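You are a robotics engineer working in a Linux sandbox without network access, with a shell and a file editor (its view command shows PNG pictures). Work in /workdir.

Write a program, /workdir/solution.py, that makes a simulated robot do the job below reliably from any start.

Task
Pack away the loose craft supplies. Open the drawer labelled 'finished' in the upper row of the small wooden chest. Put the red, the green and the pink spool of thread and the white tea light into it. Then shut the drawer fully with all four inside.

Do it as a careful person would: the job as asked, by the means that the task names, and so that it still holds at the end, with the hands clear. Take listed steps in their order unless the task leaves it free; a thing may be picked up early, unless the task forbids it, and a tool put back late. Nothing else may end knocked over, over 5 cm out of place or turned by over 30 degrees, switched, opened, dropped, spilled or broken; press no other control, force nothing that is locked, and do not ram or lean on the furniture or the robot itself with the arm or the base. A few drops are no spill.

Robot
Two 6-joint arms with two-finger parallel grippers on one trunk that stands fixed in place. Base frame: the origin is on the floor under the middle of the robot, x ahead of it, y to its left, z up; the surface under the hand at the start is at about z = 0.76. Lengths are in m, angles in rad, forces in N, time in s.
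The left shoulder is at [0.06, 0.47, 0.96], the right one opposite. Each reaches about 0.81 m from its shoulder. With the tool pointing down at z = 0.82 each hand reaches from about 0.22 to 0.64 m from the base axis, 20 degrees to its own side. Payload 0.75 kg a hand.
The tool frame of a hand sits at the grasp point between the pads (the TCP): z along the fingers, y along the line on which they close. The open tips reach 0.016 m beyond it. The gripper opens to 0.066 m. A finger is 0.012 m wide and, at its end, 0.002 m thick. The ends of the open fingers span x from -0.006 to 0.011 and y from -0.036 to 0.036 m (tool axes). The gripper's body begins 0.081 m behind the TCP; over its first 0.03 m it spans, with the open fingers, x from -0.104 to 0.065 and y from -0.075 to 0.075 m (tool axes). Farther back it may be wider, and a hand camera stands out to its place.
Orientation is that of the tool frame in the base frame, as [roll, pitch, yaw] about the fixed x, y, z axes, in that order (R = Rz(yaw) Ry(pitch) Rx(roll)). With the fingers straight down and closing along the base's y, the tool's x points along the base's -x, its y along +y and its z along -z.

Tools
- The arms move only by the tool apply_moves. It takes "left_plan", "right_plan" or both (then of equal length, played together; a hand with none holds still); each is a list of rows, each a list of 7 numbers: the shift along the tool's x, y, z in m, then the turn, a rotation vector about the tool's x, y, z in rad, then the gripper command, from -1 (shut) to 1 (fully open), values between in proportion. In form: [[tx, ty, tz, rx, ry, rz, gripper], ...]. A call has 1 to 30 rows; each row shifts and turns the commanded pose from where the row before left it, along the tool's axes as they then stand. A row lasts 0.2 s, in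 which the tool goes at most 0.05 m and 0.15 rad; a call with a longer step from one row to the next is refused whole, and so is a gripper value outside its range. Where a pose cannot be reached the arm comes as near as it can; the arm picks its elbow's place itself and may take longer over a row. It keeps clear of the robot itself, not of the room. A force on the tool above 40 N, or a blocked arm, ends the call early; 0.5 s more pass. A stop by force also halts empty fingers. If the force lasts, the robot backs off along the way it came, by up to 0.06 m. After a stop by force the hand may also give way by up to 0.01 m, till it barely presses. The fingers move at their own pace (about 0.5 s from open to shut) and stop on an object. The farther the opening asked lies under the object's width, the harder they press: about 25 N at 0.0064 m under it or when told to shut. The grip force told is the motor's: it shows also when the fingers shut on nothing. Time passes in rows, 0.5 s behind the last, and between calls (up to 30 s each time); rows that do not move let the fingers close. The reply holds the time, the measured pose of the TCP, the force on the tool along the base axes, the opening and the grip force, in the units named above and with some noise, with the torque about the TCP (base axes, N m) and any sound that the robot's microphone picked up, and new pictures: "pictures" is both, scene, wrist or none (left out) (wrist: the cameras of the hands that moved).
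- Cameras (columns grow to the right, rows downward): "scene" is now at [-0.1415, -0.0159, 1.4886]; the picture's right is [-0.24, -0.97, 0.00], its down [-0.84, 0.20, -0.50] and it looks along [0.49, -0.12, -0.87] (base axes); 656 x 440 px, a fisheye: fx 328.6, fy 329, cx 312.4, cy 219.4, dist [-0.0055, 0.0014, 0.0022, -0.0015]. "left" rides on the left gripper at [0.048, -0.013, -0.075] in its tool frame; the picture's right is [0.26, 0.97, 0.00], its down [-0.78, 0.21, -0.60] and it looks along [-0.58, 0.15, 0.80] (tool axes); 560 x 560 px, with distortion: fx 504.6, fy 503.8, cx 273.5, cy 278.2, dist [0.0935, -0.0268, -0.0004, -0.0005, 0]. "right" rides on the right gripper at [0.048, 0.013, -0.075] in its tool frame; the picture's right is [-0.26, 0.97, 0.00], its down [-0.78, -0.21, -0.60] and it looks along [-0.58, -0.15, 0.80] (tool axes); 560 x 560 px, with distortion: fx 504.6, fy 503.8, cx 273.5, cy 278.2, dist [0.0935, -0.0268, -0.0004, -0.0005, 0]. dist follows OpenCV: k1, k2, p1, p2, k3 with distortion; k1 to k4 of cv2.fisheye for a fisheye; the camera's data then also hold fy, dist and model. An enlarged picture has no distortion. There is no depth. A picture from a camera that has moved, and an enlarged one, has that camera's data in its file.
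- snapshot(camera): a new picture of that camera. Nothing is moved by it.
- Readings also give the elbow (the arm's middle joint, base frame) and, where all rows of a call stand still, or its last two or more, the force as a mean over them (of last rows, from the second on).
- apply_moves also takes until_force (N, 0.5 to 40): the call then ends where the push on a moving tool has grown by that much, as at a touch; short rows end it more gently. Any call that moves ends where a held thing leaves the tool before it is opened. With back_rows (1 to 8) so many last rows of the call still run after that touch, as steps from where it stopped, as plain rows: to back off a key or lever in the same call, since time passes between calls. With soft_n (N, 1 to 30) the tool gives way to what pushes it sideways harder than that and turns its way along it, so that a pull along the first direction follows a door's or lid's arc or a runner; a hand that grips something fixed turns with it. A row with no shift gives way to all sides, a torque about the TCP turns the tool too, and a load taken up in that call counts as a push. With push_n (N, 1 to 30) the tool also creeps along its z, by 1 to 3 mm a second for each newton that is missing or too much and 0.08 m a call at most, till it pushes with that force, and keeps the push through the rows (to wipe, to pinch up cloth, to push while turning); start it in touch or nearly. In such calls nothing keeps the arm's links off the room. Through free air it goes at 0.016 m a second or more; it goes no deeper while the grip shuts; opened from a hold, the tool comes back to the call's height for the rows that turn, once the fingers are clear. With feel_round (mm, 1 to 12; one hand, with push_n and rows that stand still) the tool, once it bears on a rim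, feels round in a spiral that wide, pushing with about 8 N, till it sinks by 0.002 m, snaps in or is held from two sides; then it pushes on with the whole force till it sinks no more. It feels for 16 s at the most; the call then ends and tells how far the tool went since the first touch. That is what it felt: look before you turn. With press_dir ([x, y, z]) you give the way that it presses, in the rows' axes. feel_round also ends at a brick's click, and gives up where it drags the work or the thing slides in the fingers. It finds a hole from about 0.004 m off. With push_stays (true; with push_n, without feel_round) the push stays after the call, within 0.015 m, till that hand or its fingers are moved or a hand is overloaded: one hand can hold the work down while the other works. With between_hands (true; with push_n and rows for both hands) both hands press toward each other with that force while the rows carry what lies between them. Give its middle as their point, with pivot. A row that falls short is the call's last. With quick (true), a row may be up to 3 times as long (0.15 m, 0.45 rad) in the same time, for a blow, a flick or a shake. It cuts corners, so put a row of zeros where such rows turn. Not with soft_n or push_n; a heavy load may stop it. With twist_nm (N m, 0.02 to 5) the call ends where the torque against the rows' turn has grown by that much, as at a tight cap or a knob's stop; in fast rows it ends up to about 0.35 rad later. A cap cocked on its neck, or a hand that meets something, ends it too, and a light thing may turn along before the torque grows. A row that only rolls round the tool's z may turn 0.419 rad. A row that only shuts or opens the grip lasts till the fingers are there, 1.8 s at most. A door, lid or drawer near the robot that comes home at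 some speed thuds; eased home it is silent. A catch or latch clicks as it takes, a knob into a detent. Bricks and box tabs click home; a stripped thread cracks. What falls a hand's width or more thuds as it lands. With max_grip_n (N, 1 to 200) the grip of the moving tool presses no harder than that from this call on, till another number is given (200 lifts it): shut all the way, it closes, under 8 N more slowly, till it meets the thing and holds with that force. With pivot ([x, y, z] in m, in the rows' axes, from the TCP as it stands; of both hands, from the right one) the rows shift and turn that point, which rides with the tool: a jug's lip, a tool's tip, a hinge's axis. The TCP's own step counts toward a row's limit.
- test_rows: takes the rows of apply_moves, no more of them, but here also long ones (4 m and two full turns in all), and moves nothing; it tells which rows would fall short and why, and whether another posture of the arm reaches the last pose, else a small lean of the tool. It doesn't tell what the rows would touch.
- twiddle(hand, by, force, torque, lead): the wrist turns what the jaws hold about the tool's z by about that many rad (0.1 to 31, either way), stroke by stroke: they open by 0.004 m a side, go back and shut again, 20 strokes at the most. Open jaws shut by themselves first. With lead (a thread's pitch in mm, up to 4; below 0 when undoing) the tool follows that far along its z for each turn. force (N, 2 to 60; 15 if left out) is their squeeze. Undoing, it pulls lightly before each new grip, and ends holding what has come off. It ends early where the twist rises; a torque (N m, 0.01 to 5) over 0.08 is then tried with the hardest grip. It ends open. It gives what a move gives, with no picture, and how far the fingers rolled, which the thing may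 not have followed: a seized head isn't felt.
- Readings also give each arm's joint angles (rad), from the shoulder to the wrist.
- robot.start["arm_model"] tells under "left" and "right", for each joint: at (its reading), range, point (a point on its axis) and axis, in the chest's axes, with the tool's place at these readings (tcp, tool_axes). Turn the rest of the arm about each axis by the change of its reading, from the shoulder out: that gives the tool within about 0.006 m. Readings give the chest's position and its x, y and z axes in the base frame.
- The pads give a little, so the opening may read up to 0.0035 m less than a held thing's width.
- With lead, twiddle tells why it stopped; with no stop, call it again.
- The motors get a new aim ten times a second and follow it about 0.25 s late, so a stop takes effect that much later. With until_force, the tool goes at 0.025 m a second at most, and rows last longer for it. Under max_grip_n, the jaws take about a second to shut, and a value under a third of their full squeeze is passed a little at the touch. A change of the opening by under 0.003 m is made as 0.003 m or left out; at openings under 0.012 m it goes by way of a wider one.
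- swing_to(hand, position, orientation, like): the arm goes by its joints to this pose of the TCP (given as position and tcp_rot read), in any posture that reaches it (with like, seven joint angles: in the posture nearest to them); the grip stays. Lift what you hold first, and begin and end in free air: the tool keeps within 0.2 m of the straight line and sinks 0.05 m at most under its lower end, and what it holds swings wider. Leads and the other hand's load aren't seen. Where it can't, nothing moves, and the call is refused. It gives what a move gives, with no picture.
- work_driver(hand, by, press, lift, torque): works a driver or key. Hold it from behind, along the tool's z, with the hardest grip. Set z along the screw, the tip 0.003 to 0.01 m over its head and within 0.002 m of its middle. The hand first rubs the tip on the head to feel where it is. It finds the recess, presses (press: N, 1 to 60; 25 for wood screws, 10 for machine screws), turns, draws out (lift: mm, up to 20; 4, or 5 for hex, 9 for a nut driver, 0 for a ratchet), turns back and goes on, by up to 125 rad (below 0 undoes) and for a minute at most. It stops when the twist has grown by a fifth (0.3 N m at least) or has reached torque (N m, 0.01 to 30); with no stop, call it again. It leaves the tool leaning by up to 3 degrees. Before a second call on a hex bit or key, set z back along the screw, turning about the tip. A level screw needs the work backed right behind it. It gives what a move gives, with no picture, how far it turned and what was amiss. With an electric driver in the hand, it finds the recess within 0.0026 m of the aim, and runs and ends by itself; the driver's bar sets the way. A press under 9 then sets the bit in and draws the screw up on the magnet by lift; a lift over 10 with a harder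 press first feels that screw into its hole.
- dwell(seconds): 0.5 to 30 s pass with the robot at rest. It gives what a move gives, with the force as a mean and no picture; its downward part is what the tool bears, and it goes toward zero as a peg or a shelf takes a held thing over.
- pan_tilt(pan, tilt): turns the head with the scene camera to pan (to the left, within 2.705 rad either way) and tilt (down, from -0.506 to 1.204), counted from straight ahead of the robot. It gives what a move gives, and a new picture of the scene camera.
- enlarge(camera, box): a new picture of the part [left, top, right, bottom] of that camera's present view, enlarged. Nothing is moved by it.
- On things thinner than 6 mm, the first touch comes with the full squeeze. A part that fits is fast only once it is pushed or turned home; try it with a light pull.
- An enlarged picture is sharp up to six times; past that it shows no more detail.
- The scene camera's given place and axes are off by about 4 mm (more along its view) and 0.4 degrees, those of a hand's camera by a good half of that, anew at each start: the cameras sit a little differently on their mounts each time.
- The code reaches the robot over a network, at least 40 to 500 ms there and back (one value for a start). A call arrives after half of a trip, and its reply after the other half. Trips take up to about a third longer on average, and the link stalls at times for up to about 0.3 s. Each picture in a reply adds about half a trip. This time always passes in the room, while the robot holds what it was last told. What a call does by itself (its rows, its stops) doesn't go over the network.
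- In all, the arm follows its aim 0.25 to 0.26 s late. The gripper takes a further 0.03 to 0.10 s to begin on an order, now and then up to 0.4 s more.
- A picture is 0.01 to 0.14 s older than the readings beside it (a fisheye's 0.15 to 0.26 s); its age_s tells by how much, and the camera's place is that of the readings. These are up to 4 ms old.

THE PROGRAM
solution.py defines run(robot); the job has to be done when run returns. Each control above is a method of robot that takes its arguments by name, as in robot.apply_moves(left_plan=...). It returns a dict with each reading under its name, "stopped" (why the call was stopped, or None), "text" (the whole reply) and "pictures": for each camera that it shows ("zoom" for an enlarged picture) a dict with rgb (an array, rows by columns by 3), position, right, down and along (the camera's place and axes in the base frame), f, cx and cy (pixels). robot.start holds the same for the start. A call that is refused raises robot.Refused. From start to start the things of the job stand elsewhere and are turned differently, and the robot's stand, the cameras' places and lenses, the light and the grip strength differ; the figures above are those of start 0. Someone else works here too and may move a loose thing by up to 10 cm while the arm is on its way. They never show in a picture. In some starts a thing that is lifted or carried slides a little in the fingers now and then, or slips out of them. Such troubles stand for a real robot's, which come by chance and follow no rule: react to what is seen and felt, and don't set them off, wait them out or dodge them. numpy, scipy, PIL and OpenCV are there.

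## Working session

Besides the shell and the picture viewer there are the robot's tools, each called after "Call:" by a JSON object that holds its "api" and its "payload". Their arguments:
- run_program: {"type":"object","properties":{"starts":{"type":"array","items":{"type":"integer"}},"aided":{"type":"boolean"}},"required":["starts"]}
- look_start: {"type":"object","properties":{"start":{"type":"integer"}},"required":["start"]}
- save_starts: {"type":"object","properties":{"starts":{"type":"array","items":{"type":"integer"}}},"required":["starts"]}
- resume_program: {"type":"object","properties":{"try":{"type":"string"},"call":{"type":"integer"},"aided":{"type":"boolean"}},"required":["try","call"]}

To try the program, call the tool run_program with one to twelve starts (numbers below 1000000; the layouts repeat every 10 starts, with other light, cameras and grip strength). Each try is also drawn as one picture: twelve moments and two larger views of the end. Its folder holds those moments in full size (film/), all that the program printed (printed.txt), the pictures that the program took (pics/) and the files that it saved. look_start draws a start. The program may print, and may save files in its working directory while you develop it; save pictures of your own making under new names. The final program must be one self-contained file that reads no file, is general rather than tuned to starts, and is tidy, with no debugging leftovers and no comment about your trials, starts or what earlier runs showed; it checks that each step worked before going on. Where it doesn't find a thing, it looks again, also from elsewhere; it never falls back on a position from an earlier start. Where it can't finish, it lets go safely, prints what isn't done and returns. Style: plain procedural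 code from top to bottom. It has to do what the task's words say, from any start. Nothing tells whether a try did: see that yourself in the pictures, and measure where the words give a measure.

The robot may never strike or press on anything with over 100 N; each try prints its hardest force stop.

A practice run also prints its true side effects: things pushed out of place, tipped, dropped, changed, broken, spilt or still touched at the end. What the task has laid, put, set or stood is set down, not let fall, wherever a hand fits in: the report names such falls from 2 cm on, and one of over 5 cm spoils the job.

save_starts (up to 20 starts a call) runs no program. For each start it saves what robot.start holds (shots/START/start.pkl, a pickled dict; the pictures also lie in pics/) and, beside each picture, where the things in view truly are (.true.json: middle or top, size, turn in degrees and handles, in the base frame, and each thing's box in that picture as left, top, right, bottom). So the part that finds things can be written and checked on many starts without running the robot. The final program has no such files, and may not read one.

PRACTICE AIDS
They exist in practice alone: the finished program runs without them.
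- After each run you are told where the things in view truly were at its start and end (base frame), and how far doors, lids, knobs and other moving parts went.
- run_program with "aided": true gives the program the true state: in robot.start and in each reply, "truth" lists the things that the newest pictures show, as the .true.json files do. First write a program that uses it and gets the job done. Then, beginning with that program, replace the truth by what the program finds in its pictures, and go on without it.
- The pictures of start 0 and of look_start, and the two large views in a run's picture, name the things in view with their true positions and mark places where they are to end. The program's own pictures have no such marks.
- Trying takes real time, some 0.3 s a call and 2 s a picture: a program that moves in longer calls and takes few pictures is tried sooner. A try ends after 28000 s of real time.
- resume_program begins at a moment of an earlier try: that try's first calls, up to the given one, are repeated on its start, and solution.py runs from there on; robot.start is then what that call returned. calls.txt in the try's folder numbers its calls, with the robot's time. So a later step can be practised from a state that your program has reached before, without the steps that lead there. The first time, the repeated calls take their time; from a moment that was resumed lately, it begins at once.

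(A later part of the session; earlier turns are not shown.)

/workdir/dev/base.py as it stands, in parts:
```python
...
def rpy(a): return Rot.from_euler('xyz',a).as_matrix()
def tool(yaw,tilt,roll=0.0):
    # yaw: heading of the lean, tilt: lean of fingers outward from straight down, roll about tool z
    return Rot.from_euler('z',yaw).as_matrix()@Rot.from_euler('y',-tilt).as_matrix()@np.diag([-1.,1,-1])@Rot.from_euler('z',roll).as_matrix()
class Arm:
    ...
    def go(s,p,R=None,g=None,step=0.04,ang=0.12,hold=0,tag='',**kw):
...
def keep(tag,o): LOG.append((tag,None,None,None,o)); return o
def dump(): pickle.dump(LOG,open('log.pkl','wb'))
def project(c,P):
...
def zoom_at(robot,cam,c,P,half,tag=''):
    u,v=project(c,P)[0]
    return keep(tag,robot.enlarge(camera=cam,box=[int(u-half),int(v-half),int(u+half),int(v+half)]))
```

Call:
{"api": "run_program", "payload": {"starts": [0], "aided": true}}

```text
start 0: the program ran to its end; ended at 18 s after 17 calls; force stops 0; side effects: none; picture: runs/002_start0/film.png
truly, at the start (base frame, m): finished drawer middle [0.612, 0.006, 0.891], slid to 0.0005 (shut 0.0, open 0.12); thread spool middle [0.309, -0.06, 0.781], turned -96.0 degrees; thread spool middle [0.354, -0.112, 0.781], turned -109.0 degrees; thread spool middle [0.374, 0.179, 0.781], turned 6.0 degrees; tea light middle [0.457, 0.264, 0.772], turned -61.0 degrees
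truly, at the end (base frame, m): finished drawer middle [0.612, 0.006, 0.891], slid to 0.0005 (shut 0.0, open 0.12); thread spool middle [0.309, -0.06, 0.781], turned -96.0 degrees; thread spool middle [0.354, -0.112, 0.781], turned -109.0 degrees; thread spool middle [0.374, 0.179, 0.781], turned 6.0 degrees; tea light middle [0.457, 0.264, 0.772], turned -61.0 degrees; rings drawer middle [0.61, 0.262, 0.891], slid to 0.0014 (shut 0.0, open 0.12); key ring middle [0.632, 0.234, 0.873], turned -90.0 degrees; circles drawer middle [0.611, 0.134, 0.891], slid to 0.001 (shut 0.0, open 0.12); caps drawer middle [0.612, 0.262, 0.795], slid to 0.0002 (shut 0.0, open 0.12); domes drawer middle [0.612, 0.134, 0.795], slid to 0.0 (shut 0.0, open 0.12); findings chest middle [0.639, 0.134, 0.86], turned -90.0 degrees; blank bottle cap middle [0.673, 0.287, 0.778], turned 2.0 degrees; blank bottle cap middle [0.673, 0.239, 0.778], turned 25.0 degrees
truly, parts that move: finished drawer slides from 0 (shut) to 120 (open) mm: 0.5 at the start, 0.5 to 0.5 on the way, 0.5 at the end; rings drawer slides from 0 (shut) to 120 (open) mm: 1.4 at the start, 1.4 to 1.4 on the way, 1.4 at the end; circles drawer slides from 0 (shut) to 120 (open) mm: 1 at the start, 1 to 1 on the way, 1 at the end; domes drawer slides from 0 (shut) to 120 (open) mm: 0 at the start, 0 to 0 on the way, 0 at the end; magnets drawer slides from 0 (shut) to 120 (open) mm: 0.1 at the start, 0.1 to 0.1 on the way, 0.1 at the end; caps drawer slides from 0 (shut) to 120 (open) mm: 0.2 at the start, 0.2 to 0.2 on the way, 0.2 at the end
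38]
right_ft_force: [-1.1, -0.4, -1.6]
right_torque: [0.1, -0.19, 0.03]
right_opening: 0.0659
right_grip_force: 0.0
right_joint angles: [0.0, -0.335, 0.0, 1.583, 0.002, 1.901, -0.003]
right_elbow: [0.0169, -0.4699, 1.2631]
chest position: [-0.0002, 0.0002, 0.9599]
chest axes: [[1.0, 0.0, 0.0], [0.0, 1.0, 0.0], [0.0, 0.0, 1.0]]
head pan, tilt: [0.098, 0.85]
3.35 times; it has an f, cx and cy of its own
{'position': array([-0.1284,  0.0077,  1.5029]), 'right': array([ 0.0977, -0.9952,  0.    ]), 'down': array([-0.7482, -0.0734, -0.6594]), 'along': array([ 0.6563,  0.0644, -0.7518]), 'f': 1101.5, 'cx': 409.8, 'cy': 462.5, 'age_s': 0.202, 'rgb': (656, 656, 3)}
view         t=9.6 cmd=[0.4  0.1  0.98] err_mm=[-3.   4.8  1.6] rot=[-0.2  0.6  0.3] F=[-7.1, 9.2, 0.5] op=0.0659 gf=0.0 stop=None
time: 9.6
left_position: [0.397, 0.1048, 0.9816]
left_tcp_rot: [-3.131, 0.593, 2.552]
left_ft_force: [-7.1, 9.2, 0.5]
left_mean force: [-7.76, 10.35, -1.28]
left_torque: [0.25, 0.32, 0.15]
left_opening: 0.0659
left_grip_force: 0.0
left_joint angles: [0.888, 0.157, 0.0, 1.752, -0.25, 0.674, 0.445]
left_elbow: [0.1269, 0.388, 1.247]
right_position: [0.3005, -0.4697, 1.1587]
right_tcp_rot: [3.14, -0.005, -3.138]
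right_ft_force: [-0.6, -1.1, -1.5]
right_mean force: [-0.44, -1.07, -0.96]
right_torque: [0.05, -0.2, 0.04]
right_opening: 0.0659
right_grip_force: 0.0
right_joint angles: [0.002, -0.335, 0.0, 1.583, 0.002, 1.902, -0.003]
right_elbow: [0.0169, -0.4699, 1.2631]
left joints allow a turn about the tool's z of: [3.491, -2.618]
chest position: [-0.0002, 0.0002, 0.9599]
chest axes: [[1.0, 0.0, 0.0], [0.0, 1.0, 0.0], [0.0, 0.0, 1.0]]
head pan, tilt: [0.098, 0.85]
still        t=10.5 cmd=[0.4  0.1  0.98] err_mm=[-2.9  4.6  1.8] rot=[-0.2  0.6  0.3] F=[-6.5, 9.1, 0.2] op=0.0659 gf=0.0 stop=None
still        t=11.3 cmd=[0.4  0.1  0.98] err_mm=[-2.8  4.4  1.9] rot=[-0.2  0.6  0.3] F=[-6.5, 7.5, 0.4] op=0.0659 gf=0.1 stop=None
view         t=12.9 cmd=[0.44 0.03 0.94] err_mm=[-0.1  3.5  1.9] rot=[-0.4  0.1 -0.1] F=[-9.9, 15.8, -0.1] op=0.0659 gf=0.0 stop=None
view         t=14.7 cmd=[0.46  0.006 0.93 ] err_mm=[-0.2  2.2  0.9] rot=[-0.2  0.1  0.1] F=[-10.0, 20.6, -1.0] op=0.0659 gf=0.0 stop=None
left hand would fall short: row 1 (row 1: joint 2 at its end (1 is at the shoulder); short by 0.134 m and 0.0 rad; no clear posture reaches the last pose from here)
park         t=17.4 cmd=[0.3 0.3 1. ] err_mm=[ 2.6 -4.  -2.8] rot=[-0.2  0.1  0. ] F=[9.3, -7.1, 2.4] op=0.0659 gf=0.0 stop=None
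```

```bash
cd /workdir; ls -R runs/002_start0 | head -60; head -c 3000 runs/002_start0/printed.txt; cat runs/002_start0/calls.txt
```

```text
runs/002_start0:
calls.txt
film
film.png
log.pkl
pics
printed.txt
solution.py

runs/002_start0/film:
00_0s.png
01_6s.png
02_6s.png
03_10s.png
04_10s.png
05_13s.png
06_13s.png
07_15s.png
08_15s.png
09_17s.png
10_17s.png
11_18s.png

runs/002_start0/pics:
000_left.json
000_left.png
000_right.json
000_right.png
000_scene.json
000_scene.png
005_scene.json
005_scene.png
006_zoom.json
006_zoom.png
007_zoom.json
007_zoom.png
008_zoom.json
008_zoom.png
009_zoom.json
009_zoom.png
010_left.json
010_left.png
010_scene.json
010_scene.png
013_left.json
013_left.png
013_scene.json
013_scene.png
014_left.json
014_left.png
014_scene.json
014_scene.png
015_zoom.json
015_zoom.png
017_left.json
017_left.png
017_scene.json
017_scene.png
[{'name': 'finished drawer', 'centre': [0.612, 0.006, 0.891], 'handles': [[0.531, 0.006, 0.894]], 'moves': 'slides', 'axis': [-1.0, 0.0, 0.0], 'now': 0.0005, 'shut_open': [0.0, 0.12]}, {'name': 'thread spool', 'centre': [0.309, -0.06, 0.781], 'size': [0.028, 0.028, 0.043], 'yaw': -96.0, 'tilt': 0, 'foot_top_z': [0.76, 0.803]}, {'name': 'thread spool', 'centre': [0.354, -0.112, 0.781], 'size': [0.028, 0.028, 0.043], 'yaw': -109.0, 'tilt': 0, 'foot_top_z': [0.76, 0.803]}, {'name': 'thread spool', 'centre': [0.374, 0.179, 0.781], 'size': [0.028, 0.028, 0.043], 'yaw': 6.0, 'tilt': 0, 'foot_top_z': [0.76, 0.803]}, {'name': 'tea light', 'centre': [0.457, 0.264, 0.772], 'size': [0.038, 0.038, 0.024], 'yaw': -61.0, 'tilt': 0, 'foot_top_z': [0.76, 0.784]}]
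still        t=0.8 cmd=[0.2548 0.1387 1.1923] err_mm=[ 0.4 -0.6  0. ] rot=[-0.1 -0.1  0. ] F=[5.7, -9.9, 12.3] op=0.0659 gf=0.1 stop=None
still        t=1.6 cmd=[0.2548 0.1387 1.1923] err_mm=[ 0.4 -0.6 -0.1] rot=[-0.1 -0.1  0. ] F=[5.6, -9.0, 10.9] op=0.0659 gf=0.1 stop=None
still        t=2.4 cmd=[0.2548 0.1387 1.1923] err_mm=[ 0.4 -0.6 -0.2] rot=[-0.1 -0.1  0. ] F=[4.6, -7.9, 10.4] op=0.0659 gf=0.0 stop=None
park         t=4.6 cmd=[0.3  0.42 1.12] err_mm=[ 1.8  0.1 -2.8] rot=[-0.5  0.7  0.1] F=[11.8, -3.0, 8.6] op=0.0659 gf=0.1 stop=None
time: 5.9
left_position: [0.302, 0.421, 1.117]
left_tcp_rot: [-3.131, -0.011, 2.941]
left_ft_force: [8.2, -4.0, 6.4]
left_torque: [0.03, 0.26, 0.03]
left_opening: 0.0659
left_grip_force: 0.1
left_joint angles: [0.19, -0.347, 0.0, 1.735, 0.01, 1.765, -0.007]
left_elbow: [0.0149, 0.4791, 1.2619]
right_position: [0.3006, -0.4698, 1.1587]
right_tcp_rot: [3.14, -0.005, -3.138]
right_ft_force: [-1.1, -0.4, -1.6]
right_torque: [0.1, -0.19, 0.03]
right_opening: 0.0659
right_grip_force: 0.0
right_joint angles: [0.0, -0.335, 0.0, 1.583, 0.002, 1.901, -0.003]
right_elbow: [0.0169, -0.4699, 1.2631]
chest position: [-0.0002, 0.0002, 0.9599]
chest axes: [[1.0, 0.0, 0.0], [0.0, 1.0, 0.0], [0.0, 0.0, 1.0]]
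head pan, tilt: [0.098, 0.85]
3.35 times; it has an f, cx and cy of its own
{'position': array([-0.1284,  0.0077,  1.5029]), 'right': array([ 0.0977, -0.9952,  0.    ]), 'down': array([-0.7482, -0.0734, -0.6594]), 'along': array([ 0.6563,  0.0644, -0.7518]), 'f': 1101.5, 'cx': 409.8, 'cy': 462.5, 'age_s': 0.202, 'rgb': (656, 656, 3)}
view         t=9.6 cmd=[0.4  0.1  0.98] err_mm=[-3.   4.8  1.6] rot=[-0.2  0.6  0.3] F=[-7.1, 9.2, 0.5] op=0.0659 gf=0.0 stop=None
time: 9.6
left_position: [0.397, 0.1048, 0.9816]
left_tcp_rot: [-3.131, 0.593, 2.552]
left_ft_force: [-7.1, 9.2, 0.5]
left_mean force: [-7.76, 10.35, -1.28]
left_torque: [0.25, 0.32, 0.15]
left_opening: 0.0659
left_grip_force: 0.0
left_joint angles: [0.888, 0.157, 0.0, 1.752, -0.25, 0.674, 0.445]
left_elbow: [0.1269, 0.388, 1.247]
right_position: [0.3005, -0.4697, 1.1587]
right_tcp_rot: [3.14, -0.005, -3.138]
right_ft_force: [-0.6, -1.1, -1.5]
right_mean force: [-0.44, -1.07, -0.96]
right_torque: [0.05, -0.2, 0.04]
right_op1 0.8 s apply_moves
2 1.6 s apply_moves
3 2.4 s apply_moves
4 4.6 s apply_moves
5 5.9 s pan_tilt
6 6.1 s enlarge
7 6.2 s enlarge
8 6.4 s enlarge
9 6.6 s enlarge
10 9.6 s apply_moves
11 10.5 s apply_moves
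12 11.3 s apply_moves
13 12.9 s apply_moves
14 14.7 s apply_moves
15 14.9 s enlarge
16 15.0 s test_rows
17 17.4 s apply_moves
```

View /workdir/runs/002_start0/film.png

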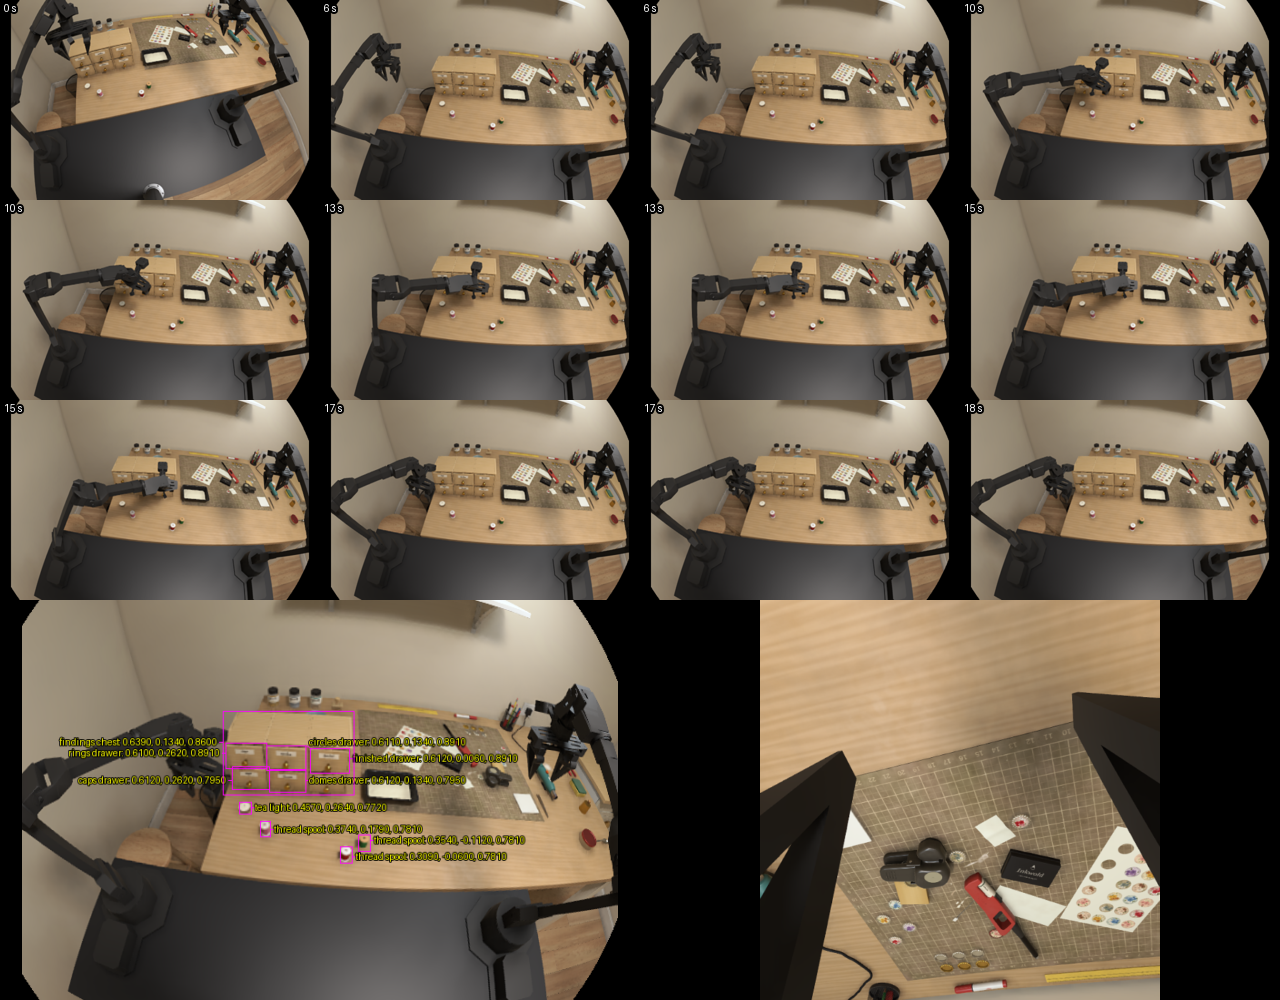

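```bash
cd /workdir; cat > dev/mont.py <<'EOF'
import sys, cv2, numpy as np
# usage: mont.py out cols size files...
out,cols,size=sys.argv[1],int(sys.argv[2]),int(sys.argv[3]); fs=sys.argv[4:]
ims=[]
for f in fs:
    im=cv2.imread(f); s=size/max(im.shape[:2]); im=cv2.resize(im,None,fx=s,fy=s,interpolation=cv2.INTER_AREA if s<1 else cv2.INTER_CUBIC)
    cv2.putText(im,f.split('/')[-1][:-4],(3,13),0,0.45,(0,255,255),1)
    ims.append(im)
rows=[]
for i in range(0,len(ims),cols):
    r=ims[i:i+cols]; h=max(x.shape[0] for x in r)
    row=np.zeros((h,size*cols,3),np.uint8)
    for j,x in enumerate(r): row[:x.shape[0],j*size:j*size+x.shape[1]]=x[:,:size]
    rows.append(row)
cv2.imwrite(out,np.vstack(rows))
EOF
P=runs/002_start0/pics; python3 dev/mont.py view/a.png 2 656 $P/006_zoom.png $P/007_zoom.png $P/008_zoom.png $P/009_zoom.png;  python3 dev/mont.py view/b.png 2 600 $P/010_left.png $P/013_left.png $P/014_left.png $P/015_zoom.png
```

```text
(no output)
```

View /workdir/view/a.png

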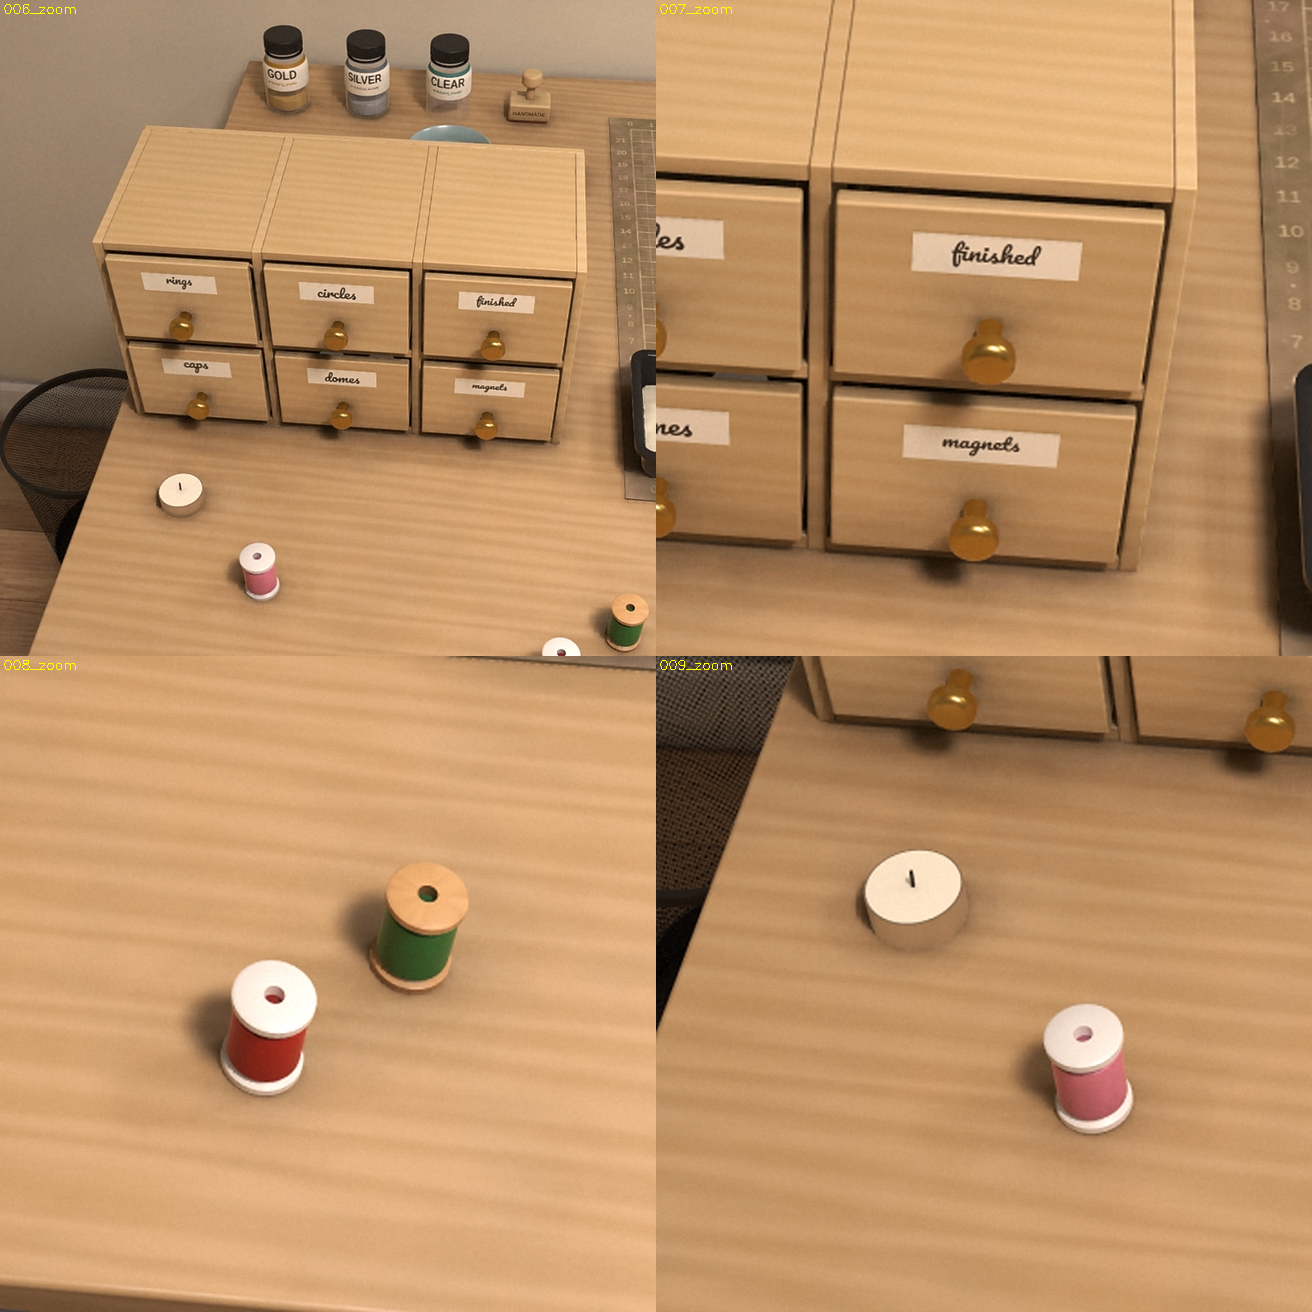

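View /workdir/view/b.png

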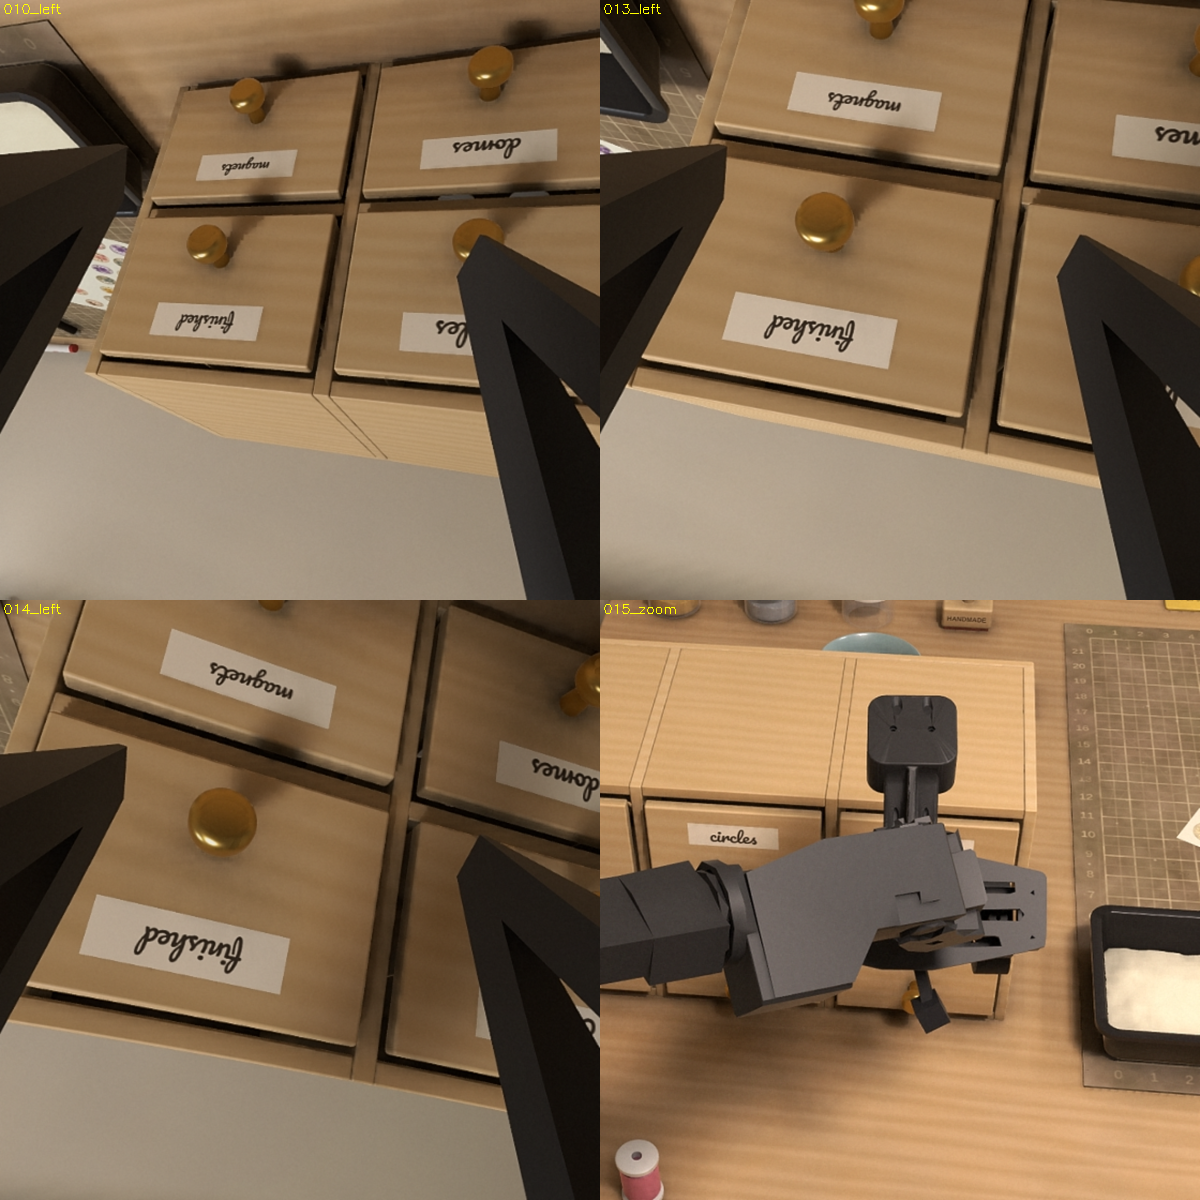

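```bash
cd /workdir; cat > /tmp/a.py <<'EOF'
exec(open('dev/base.py').read())
L=pickle.load(open('runs/002_start0/log.pkl','rb'))
seen={}
for tag,h,p,R,o in L:
    for t in o.get('truth',[]): seen[t['name']+str(t['centre'])]=t
for t in seen.values(): print(t)
knobs=np.array([[0.531,y,z] for z in (0.894,0.798) for y in (0.006,0.134,0.262)])
for tag,h,p,R,o in L:
    for k,c in o.get('pictures',{}).items():
        if tag in('view','chest','drawer') and k!='scene': print(tag,k,np.round(project(c,knobs)).tolist())
for i in range(0,20,3):
    s=pickle.load(open(f'shots/{i}/start.pkl','rb'))
    for h in('left','right'):
        c=s['pictures'][h]; R=rpy(s[h+'_tcp_rot']); p=np.array(s[h+'_position'])
        print(i,h,R.T@(c['position']-p),R.T@c['right'],R.T@c['along'],c['f'],c['cx'],c['cy'],c['dist'])
EOF
python3 /tmp/a.py
```

```text
{'name': 'finished drawer', 'centre': [0.612, 0.006, 0.891], 'handles': [[0.531, 0.006, 0.894]], 'moves': 'slides', 'axis': [-1.0, 0.0, 0.0], 'now': 0.0005, 'shut_open': [0.0, 0.12]}
{'name': 'thread spool', 'centre': [0.309, -0.06, 0.781], 'size': [0.028, 0.028, 0.043], 'yaw': -96.0, 'tilt': 0, 'foot_top_z': [0.76, 0.803]}
{'name': 'thread spool', 'centre': [0.354, -0.112, 0.781], 'size': [0.028, 0.028, 0.043], 'yaw': -109.0, 'tilt': 0, 'foot_top_z': [0.76, 0.803]}
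{'name': 'thread spool', 'centre': [0.374, 0.179, 0.781], 'size': [0.028, 0.028, 0.043], 'yaw': 6.0, 'tilt': 0, 'foot_top_z': [0.76, 0.803]}
{'name': 'tea light', 'centre': [0.457, 0.264, 0.772], 'size': [0.038, 0.038, 0.024], 'yaw': -61.0, 'tilt': 0, 'foot_top_z': [0.76, 0.784]}
{'name': 'rings drawer', 'centre': [0.61, 0.262, 0.891], 'handles': [[0.529, 0.262, 0.894]], 'moves': 'slides', 'axis': [-1.0, 0.0, 0.0], 'now': 0.0014, 'shut_open': [0.0, 0.12]}
{'name': 'key ring', 'centre': [0.632, 0.282, 0.873], 'size': [0.029, 0.029, 0.006], 'yaw': -89.0, 'tilt': 0, 'foot_top_z': [0.871, 0.876]}
{'name': 'circles drawer', 'centre': [0.611, 0.134, 0.891], 'handles': [[0.53, 0.134, 0.894]], 'moves': 'slides', 'axis': [-1.0, 0.0, 0.0], 'now': 0.001, 'shut_open': [0.0, 0.12]}
{'name': 'findings chest', 'centre': [0.639, 0.134, 0.86], 'size': [0.392, 0.17, 0.2], 'yaw': -90.0, 'tilt': 0, 'foot_top_z': [0.76, 0.96]}
{'name': 'domes drawer', 'centre': [0.612, 0.134, 0.795], 'handles': [[0.531, 0.134, 0.798]], 'moves': 'slides', 'axis': [-1.0, 0.0, 0.0], 'now': 0.0, 'shut_open': [0.0, 0.12]}
{'name': 'magnets drawer', 'centre': [0.612, 0.006, 0.795], 'handles': [[0.531, 0.006, 0.798]], 'moves': 'slides', 'axis': [-1.0, 0.0, 0.0], 'now': 0.0001, 'shut_open': [0.0, 0.12]}
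{'name': 'disc magnet', 'centre': [0.632, 0.032, 0.778], 'size': [0.018, 0.018, 0.005], 'yaw': -89.0, 'tilt': 0, 'foot_top_z': [0.775, 0.78]}
{'name': 'caps drawer', 'centre': [0.612, 0.262, 0.795], 'handles': [[0.53, 0.262, 0.798]], 'moves': 'slides', 'axis': [-1.0, 0.0, 0.0], 'now': 0.0002, 'shut_open': [0.0, 0.12]}
{'name': 'epoxy dome', 'centre': [0.674, 0.111, 0.777], 'size': [0.025, 0.025, 0.002], 'yaw': -90.0, 'tilt': 0, 'foot_top_z': [0.775, 0.778]}
{'name': 'epoxy dome', 'centre': [0.675, 0.159, 0.777], 'size': [0.025, 0.025, 0.002], 'yaw': -91.0, 'tilt': 0, 'foot_top_z': [0.775, 0.778]}
{'name': 'disc magnet', 'centre': [0.674, 0.03, 0.778], 'size': [0.018, 0.018, 0.005], 'yaw': -89.0, 'tilt': 0, 'foot_top_z': [0.775, 0.78]}
{'name': 'disc magnet', 'centre': [0.676, -0.019, 0.778], 'size': [0.018, 0.018, 0.005], 'yaw': -89.0, 'tilt': 0, 'foot_top_z': [0.775, 0.78]}
{'name': 'powder tray', 'centre': [0.575, -0.212, 0.783], 'size': [0.17, 0.125, 0.042], 'yaw': -90.0, 'tilt': 0, 'foot_top_z': [0.762, 0.804]}
{'name': 'key ring', 'centre': [0.632, 0.234, 0.873], 'size': [0.029, 0.029, 0.006], 'yaw': -90.0, 'tilt': 0, 'foot_top_z': [0.871, 0.876]}
{'name': 'blank bottle cap', 'centre': [0.673, 0.287, 0.778], 'size': [0.033, 0.033, 0.004], 'yaw': 2.0, 'tilt': 0, 'foot_top_z': [0.775, 0.78]}
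{'name': 'blank bottle cap', 'centre': [0.673, 0.239, 0.778], 'size': [0.033, 0.033, 0.004], 'yaw': 25.0, 'tilt': 0, 'foot_top_z': [0.775, 0.78]}
chest zoom [[492.0, 349.0], [335.0, 339.0], [181.0, 328.0], [485.0, 430.0], [340.0, 420.0], [198.0, 409.0]]
drawer zoom [[329.0, 359.0], [-19.0, 336.0], [-362.0, 313.0], [315.0, 539.0], [-7.0, 516.0], [-324.0, 494.0]]
view left [[221.0, 211.0], [479.0, 196.0], [928.0, 165.0], [250.0, 69.0], [485.0, 24.0], [861.0, -53.0]]
view left [[250.0, 197.0], [623.0, 239.0], [1108.0, 295.0], [292.0, -16.0], [632.0, -3.0], [1052.0, 16.0]]
view left [[245.0, 199.0], [593.0, 280.0], [901.0, 350.0], [292.0, -44.0], [601.0, 49.0], [875.0, 126.0]]
0 left [ 0.0477 -0.0132 -0.0752] [0.2566 0.9665 0.0004] [-0.5772  0.153   0.8021] 504.6 273.5 278.2 [ 0.0935 -0.0268 -0.0004 -0.0005  0.    ]
0 right [ 0.0476  0.0128 -0.0753] [-0.256   0.9667 -0.0005] [-0.5772 -0.1524  0.8023] 504.6 273.5 278.2 [ 0.0935 -0.0268 -0.0004 -0.0005  0.    ]
3 left [ 0.0477 -0.0124 -0.0753] [ 0.2559  0.9667 -0.0004] [-0.5769  0.1532  0.8023] 504.6 273.5 278.2 [ 0.0935 -0.0268 -0.0004 -0.0005  0.    ]
3 right [ 0.0479  0.0127 -0.0755] [-0.2557  0.9668 -0.0009] [-0.5779 -0.1522  0.8017] 504.6 273.5 278.2 [ 0.0935 -0.0268 -0.0004 -0.0005  0.    ]
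6 left [ 0.0473 -0.0123 -0.0751] [0.2567 0.9665 0.0012] [-0.5762  0.1521  0.8031] 504.6 273.5 278.2 [ 0.0935 -0.0268 -0.0004 -0.0005  0.    ]
6 right [ 0.0473  0.0128 -0.0752] [-0.2532  0.9674  0.0015] [-0.5762 -0.152   0.8031] 504.6 273.5 278.2 [ 0.0935 -0.0268 -0.0004 -0.0005  0.    ]
9 left [ 0.0473 -0.0131 -0.0753] [ 0.2553  0.9668 -0.0023] [-0.5756  0.1539  0.8031] 504.6 273.5 278.2 [ 0.0935 -0.0268 -0.0004 -0.0005  0.    ]
9 right [ 0.0474  0.0128 -0.0756] [-0.2573  0.9663 -0.0002] [-0.5757 -0.1531  0.8031] 504.6 273.5 278.2 [ 0.0935 -0.0268 -0.0004 -0.0005  0.    ]
12 left [ 0.0476 -0.0125 -0.0752] [ 0.2555  0.9668 -0.0008] [-0.5767  0.1531  0.8025] 504.6 273.5 278.2 [ 0.0935 -0.0268 -0.0004 -0.0005  0.    ]
12 right [ 0.0474  0.0127 -0.0755] [-0.2558  0.9667 -0.0004] [-0.5776 -0.1525  0.802 ] 504.6 273.5 278.2 [ 0.0935 -0.0268 -0.0004 -0.0005  0.    ]
15 left [ 0.0483 -0.0131 -0.0752] [ 0.2573  0.9663 -0.0003] [-0.5769  0.154   0.8023] 504.6 273.5 278.2 [ 0.0935 -0.0268 -0.0004 -0.0005  0.    ]
15 right [ 0.0476  0.0124 -0.0755] [-0.2538  0.9672  0.0005] [-0.5767 -0.1518  0.8029] 504.6 273.5 278.2 [ 0.0935 -0.0268 -0.0004 -0.0005  0.    ]
18 left [ 0.0477 -0.0119 -0.0755] [0.2556 0.9668 0.    ] [-0.5763  0.1523  0.8029] 504.6 273.5 278.2 [ 0.0935 -0.0268 -0.0004 -0.0005  0.    ]
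18 right [ 0.0477  0.0124 -0.0754] [-0.2566  0.9666 -0.0013] [-0.5769 -0.1521  0.8025] 504.6 273.5 278.2 [ 0.0935 -0.0268 -0.0004 -0.0005  0.    ]
```

```bash
cd /workdir; python3 dev/mont.py view/a.png 4 330 $(for i in 1 2 3 4 5 6 7 8 ; do echo shots/$i/pics/000_left.png; done) $(for i in 1 2 3 4 ; do echo shots/$i/pics/000_right.png; done)
```

```text
(no output)
```

View /workdir/view/a.png

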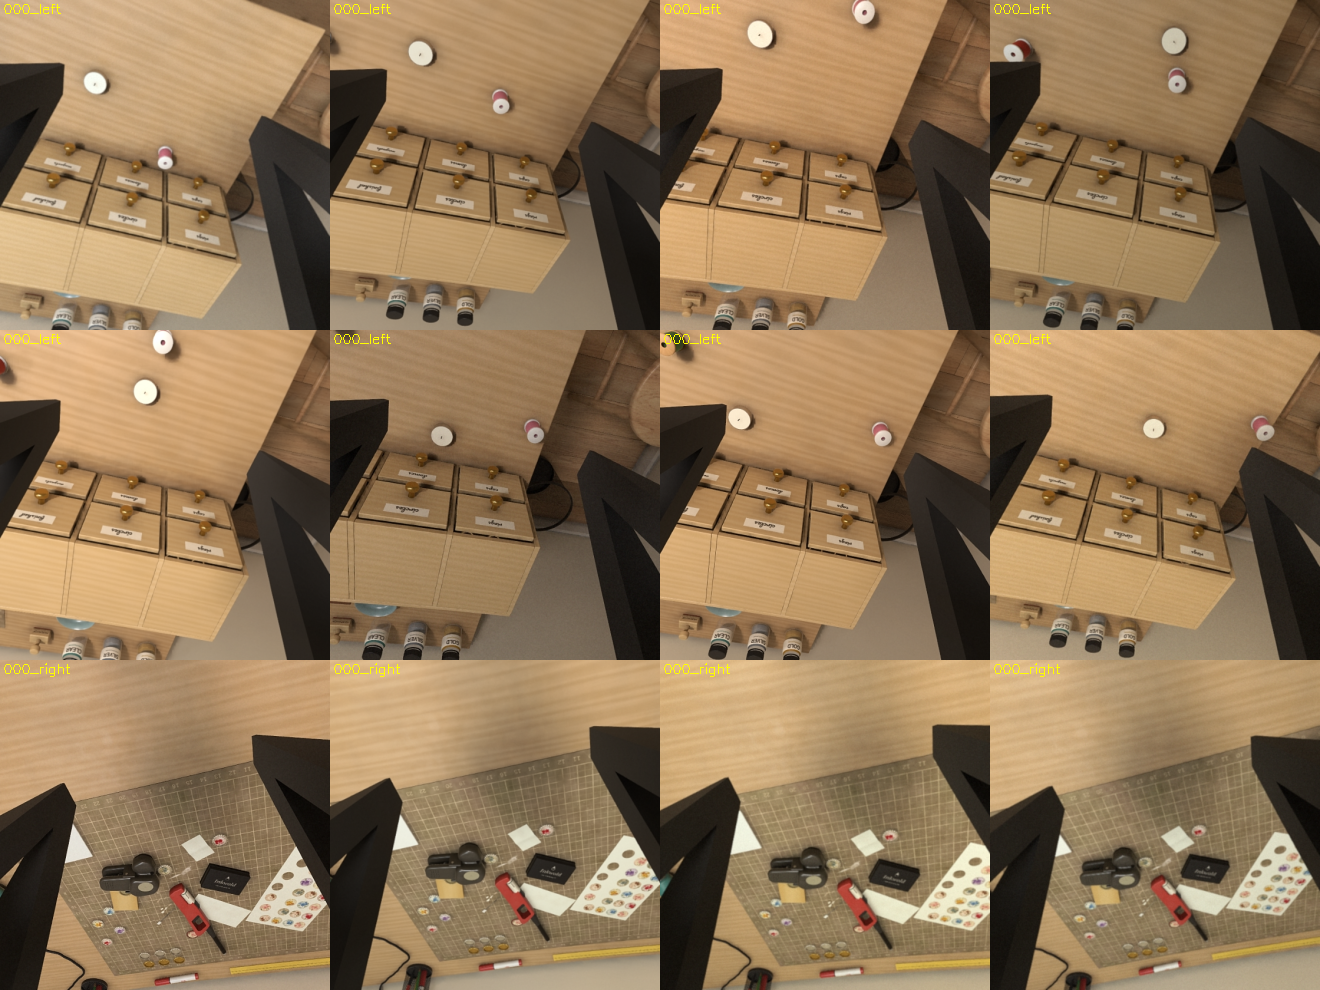

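```bash
cd /workdir; cat >> dev/base.py <<'EOF'
def rays(c,uv):
    uv=np.atleast_2d(np.array(uv,float)); K=np.array([[c['f'],0,c['cx']],[0,c.get('fy',c['f']),c['cy']],[0,0,1]])
    if c.get('model')=='fisheye': n=cv2.fisheye.undistortPoints(uv[:,None],K,np.array(c['dist']))[:,0]
    else: n=cv2.undistortPoints(uv[:,None],K,np.array(c['dist']) if 'dist' in c else None)[:,0]
    d=n[:,:1]*c['right']+n[:,1:]*c['down']+c['along']
    return d/np.linalg.norm(d,axis=1,keepdims=True)
def knob_blob(c,P):
    hsv=cv2.cvtColor(cv2.GaussianBlur(c['rgb'],(0,0),1),cv2.COLOR_RGB2HSV)
    m=((hsv[...,1]>175)&(hsv[...,2]>50)).astype(np.uint8)
    m=cv2.morphologyEx(m,cv2.MORPH_CLOSE,np.ones((7,7)))
    cs,_=cv2.findContours(m,cv2.RETR_EXTERNAL,cv2.CHAIN_APPROX_NONE)
    uv=project(c,P)[0]; best=None
    for k in cs:
        if cv2.contourArea(k)<600: continue
        mm=np.zeros_like(m); cv2.fillConvexPoly(mm,cv2.convexHull(k),1)
        dt=cv2.distanceTransform(mm,cv2.DIST_L2,5); v,u=np.unravel_index(dt.argmax(),dt.shape)
        d=np.hypot(u-uv[0],v-uv[1])
        if best is None or d<best[0]: best=(d,u,v,dt.max())
    return best
EOF
cat > dev/e2.py <<'EOF'
def run(robot):
    try: main(robot)
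    finally: dump()
def drawer(o): return [t for t in o.get('truth',[]) if t['name']=='finished drawer']
def main(robot):
    keep('start',robot.start)
    L=Arm(robot,'left'); Rr=Arm(robot,'right')
    K=np.array(drawer(robot.start)[0]['handles'][0])
    o=keep('pan',robot.pan_tilt(pan=0.1,tilt=0.85))
    R=tool(0,0.8)
    o=L.go(K+[-0.09,0,0.05],R,tag='view',pictures='wrist',hold=1)
    for back in (0.05,0.025,0.0):
        c=o['pictures']['left']; b=knob_blob(c,K); 
        d=np.linalg.norm(np.array([0.531,K[1],K[2]])-c['position'])
        Kv=c['position']+rays(c,b[1:3])[0]*0.0105*c['f']/b[3]
        Kw=c['position']+rays(c,b[1:3])[0]*d
        print(b,d,Kv,Kw)
        e=np.array(o['left_position'])-L.p
        o=L.go(Kw+[-back,0,0]-e*0.5,tag='appr',pictures='wrist',hold=1,g=0.3,step=0.02)
    o=L.go(L.p,g=-1,hold=3,tag='grip',pictures='both')
    for i in range(4):
        o=L.go(L.p+[-0.029,0,0],step=0.01,tag='pull',pictures='both'); print(drawer(o))
    o=L.go(L.p,g=0.3,hold=3,tag='open',pictures='both'); print(drawer(o))
    o=L.go(L.p+[-0.04,0,0.04],tag='back',pictures='both',g=1)
    o=L.go([0.40,K[1]+0.02,1.03],tool(-0.2,0.1),tag='over',pictures='both',hold=1)
    o=L.go([0.46,K[1]+0.02,1.03],tool(-0.8,0.3),tag='over',pictures='both',hold=1)
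    o=L.go([0.3,0.42,1.12],tool(-0.2,0),tag='park',pictures='both'); print(drawer(o))
    c=o['pictures']['scene']
    zoom_at(robot,'scene',c,[0.49,K[1],0.89],45,'drawer')
    # gripper shape, from three sides
    o=keep('pan',robot.pan_tilt(pan=0.3,tilt=0.75))
    for R in (tool(-1.0,1.0,0),tool(-1.0,1.0,1.57),tool(-1.57,1.3,0)):
        o=L.go([0.25,0.05,1.1],R,tag='shape',pictures='both',hold=1)
        c=o['pictures']['scene']
        zoom_at(robot,'scene',c,L.p-R[:,2]*0.06,90,'shapez')
    o=L.go(L.p,g=-1,hold=3,tag='shut',pictures='both')
    zoom_at(robot,'scene',c,L.p-R[:,2]*0.06,90,'shapez')
EOF
cat dev/base.py dev/e2.py > solution.py
```

```text
(no output)
```

Call:
{"api": "run_program", "payload": {"starts": [0], "aided": true}}

```text
start 0: the program ran to its end; ended at 40 s after 25 calls; force stops 0; side effects: none; picture: runs/003_start0/film.png
truly, at the start (base frame, m): finished drawer middle [0.612, 0.006, 0.891], slid to 0.0005 (shut 0.0, open 0.12); thread spool middle [0.309, -0.06, 0.781], turned -96.0 degrees; thread spool middle [0.354, -0.112, 0.781], turned -109.0 degrees; thread spool middle [0.374, 0.179, 0.781], turned 6.0 degrees; tea light middle [0.457, 0.264, 0.772], turned -61.0 degrees
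truly, at the end (base frame, m): finished drawer middle [0.506, 0.005, 0.891], slid to 0.1072 (shut 0.0, open 0.12); thread spool middle [0.309, -0.06, 0.781], turned -96.0 degrees; thread spool middle [0.354, -0.112, 0.781], turned -109.0 degrees; thread spool middle [0.374, 0.179, 0.781], turned 6.0 degrees; tea light middle [0.457, 0.264, 0.772], turned -61.0 degrees; circles drawer middle [0.611, 0.134, 0.891], slid to 0.001 (shut 0.0, open 0.12)
truly, parts that move: finished drawer slides from 0 (shut) to 120 (open) mm: 0.5 at the start, -0 to 108.5 on the way, 107.2 at the end; circles drawer slides from 0 (shut) to 120 (open) mm: 1 at the start, 1 to 1 on the way, 1 at the end; magnets drawer slides from 0 (shut) to 120 (open) mm: 0.1 at the start, 0.1 to 0.1 on the way, 0.1 at the end; domes drawer slides from 0 (shut) to 120 (open) mm: 0 at the start, 0 to 0 on the way, 0 at the end; rings drawer slides from 0 (shut) to 120 (open) mm: 1.4 at the start, 1.4 to 1.5 on the way, 1.5 at the end; caps drawer slides from 0 (shut) to 120 (open) mm: 0.2 at the start, 0.2 to 0.3 on the way, 0.3 at the end
-0.2 -0.5] F=[10.6, -20.0, 5.4] op=0.016 gf=24.7 stop=None
[{'name': 'finished drawer', 'centre': [0.562, 0.005, 0.891], 'handles': [[0.48, 0.005, 0.894]], 'moves': 'slides', 'axis': [-1.0, -0.01, 0.0], 'now': 0.0512, 'shut_open': [0.0, 0.12]}]
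pull         t=13.8 cmd=[ 0.4473 -0.0011  0.8974] err_mm=[ 1.  -4.2 -1. ] rot=[ 0.  -0.1 -0.6] F=[9.0, -20.8, 3.0] op=0.016 gf=25.1 stop=None
[{'name': 'finished drawer', 'centre': [0.532, 0.005, 0.891], 'handles': [[0.451, 0.005, 0.894]], 'moves': 'slides', 'axis': [-1.0, -0.01, 0.0], 'now': 0.0805, 'shut_open': [0.0, 0.12]}]
pull         t=15.1 cmd=[ 0.4183 -0.0011  0.8974] err_mm=[ 1.7 -4.4 -1.3] rot=[-0.1 -0.2 -0.6] F=[8.3, -20.0, 2.5] op=0.016 gf=24.5 stop=None
[{'name': 'finished drawer', 'centre': [0.504, 0.005, 0.891], 'handles': [[0.423, 0.005, 0.894]], 'moves': 'slides', 'axis': [-1.0, -0.01, 0.0], 'now': 0.1085, 'shut_open': [0.0, 0.12]}]
open         t=16.8 cmd=[ 0.4183 -0.0011  0.8974] err_mm=[ 0.2 -1.  -5.5] rot=[ 0.3  0.2 -0.3] F=[3.6, -6.7, -1.1] op=0.043 gf=0.0 stop=None
[{'name': 'finished drawer', 'centre': [0.504, 0.005, 0.891], 'handles': [[0.423, 0.005, 0.894]], 'moves': 'slides', 'axis': [-1.0, -0.01, 0.0], 'now': 0.1084, 'shut_open': [0.0, 0.12]}]
back         t=17.9 cmd=[ 0.3783 -0.0011  0.9374] err_mm=[  2.3   0.2 -14.9] rot=[ 1.3  0.4 -0. ] F=[8.5, -18.8, -2.9] op=0.0659 gf=0.0 stop=None
over         t=20.2 cmd=[0.4   0.026 1.03 ] err_mm=[-1.3  0.6 -1.8] rot=[ 0.1 -0.1  0.3] F=[-8.2, 10.0, -3.4] op=0.0659 gf=0.0 stop=None
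over         t=22.3 cmd=[0.46  0.026 1.03 ] err_mm=[ -0.4  -1.5 -20.8] rot=[1.3 1.2 0.4] F=[-4.0, 3.5, -7.1] op=0.0659 gf=0.0 stop=None
park         t=25.3 cmd=[0.3  0.42 1.12] err_mm=[ 2.  -0.6 -4.8] rot=[-0.8  0.   0.1] F=[11.0, -2.7, 6.5] op=0.0659 gf=0.0 stop=None
[{'name': 'finished drawer', 'centre': [0.506, 0.005, 0.891], 'handles': [[0.424, 0.005, 0.894]], 'moves': 'slides', 'axis': [-1.0, -0.01, 0.0], 'now': 0.1072, 'shut_open': [0.0, 0.12]}]
shape        t=29.8 cmd=[0.25 0.05 1.1 ] err_mm=[-2.4  2.1 -2.7] rot=[-0.  -0.3  0.4] F=[-1.6, 9.8, -0.7] op=0.0659 gf=0.0 stop=None
shape        t=33.7 cmd=[0.25 0.05 1.1 ] err_mm=[-2.6  1.6 -2.3] rot=[ 0.2 -0.3 -0. ] F=[-1.0, 1.5, -1.8] op=0.0659 gf=0.0 stop=None
shape        t=37.2 cmd=[0.25 0.05 1.1 ] err_mm=[-1.4  1.2  5.6] rot=[-0.6 -1.5 -0.3] F=[-1.3, -2.1, 5.2] op=0.0659 gf=0.1 stop=None
shut         t=39.2 cmd=[0.25 0.05 1.1 ] err_mm=[-1.4  1.1  5.4] rot=[-0.7 -1.2 -0.1] F=[-0.9, -1.0, 6.0] op=0.0 gf=18.9 stop=None
```

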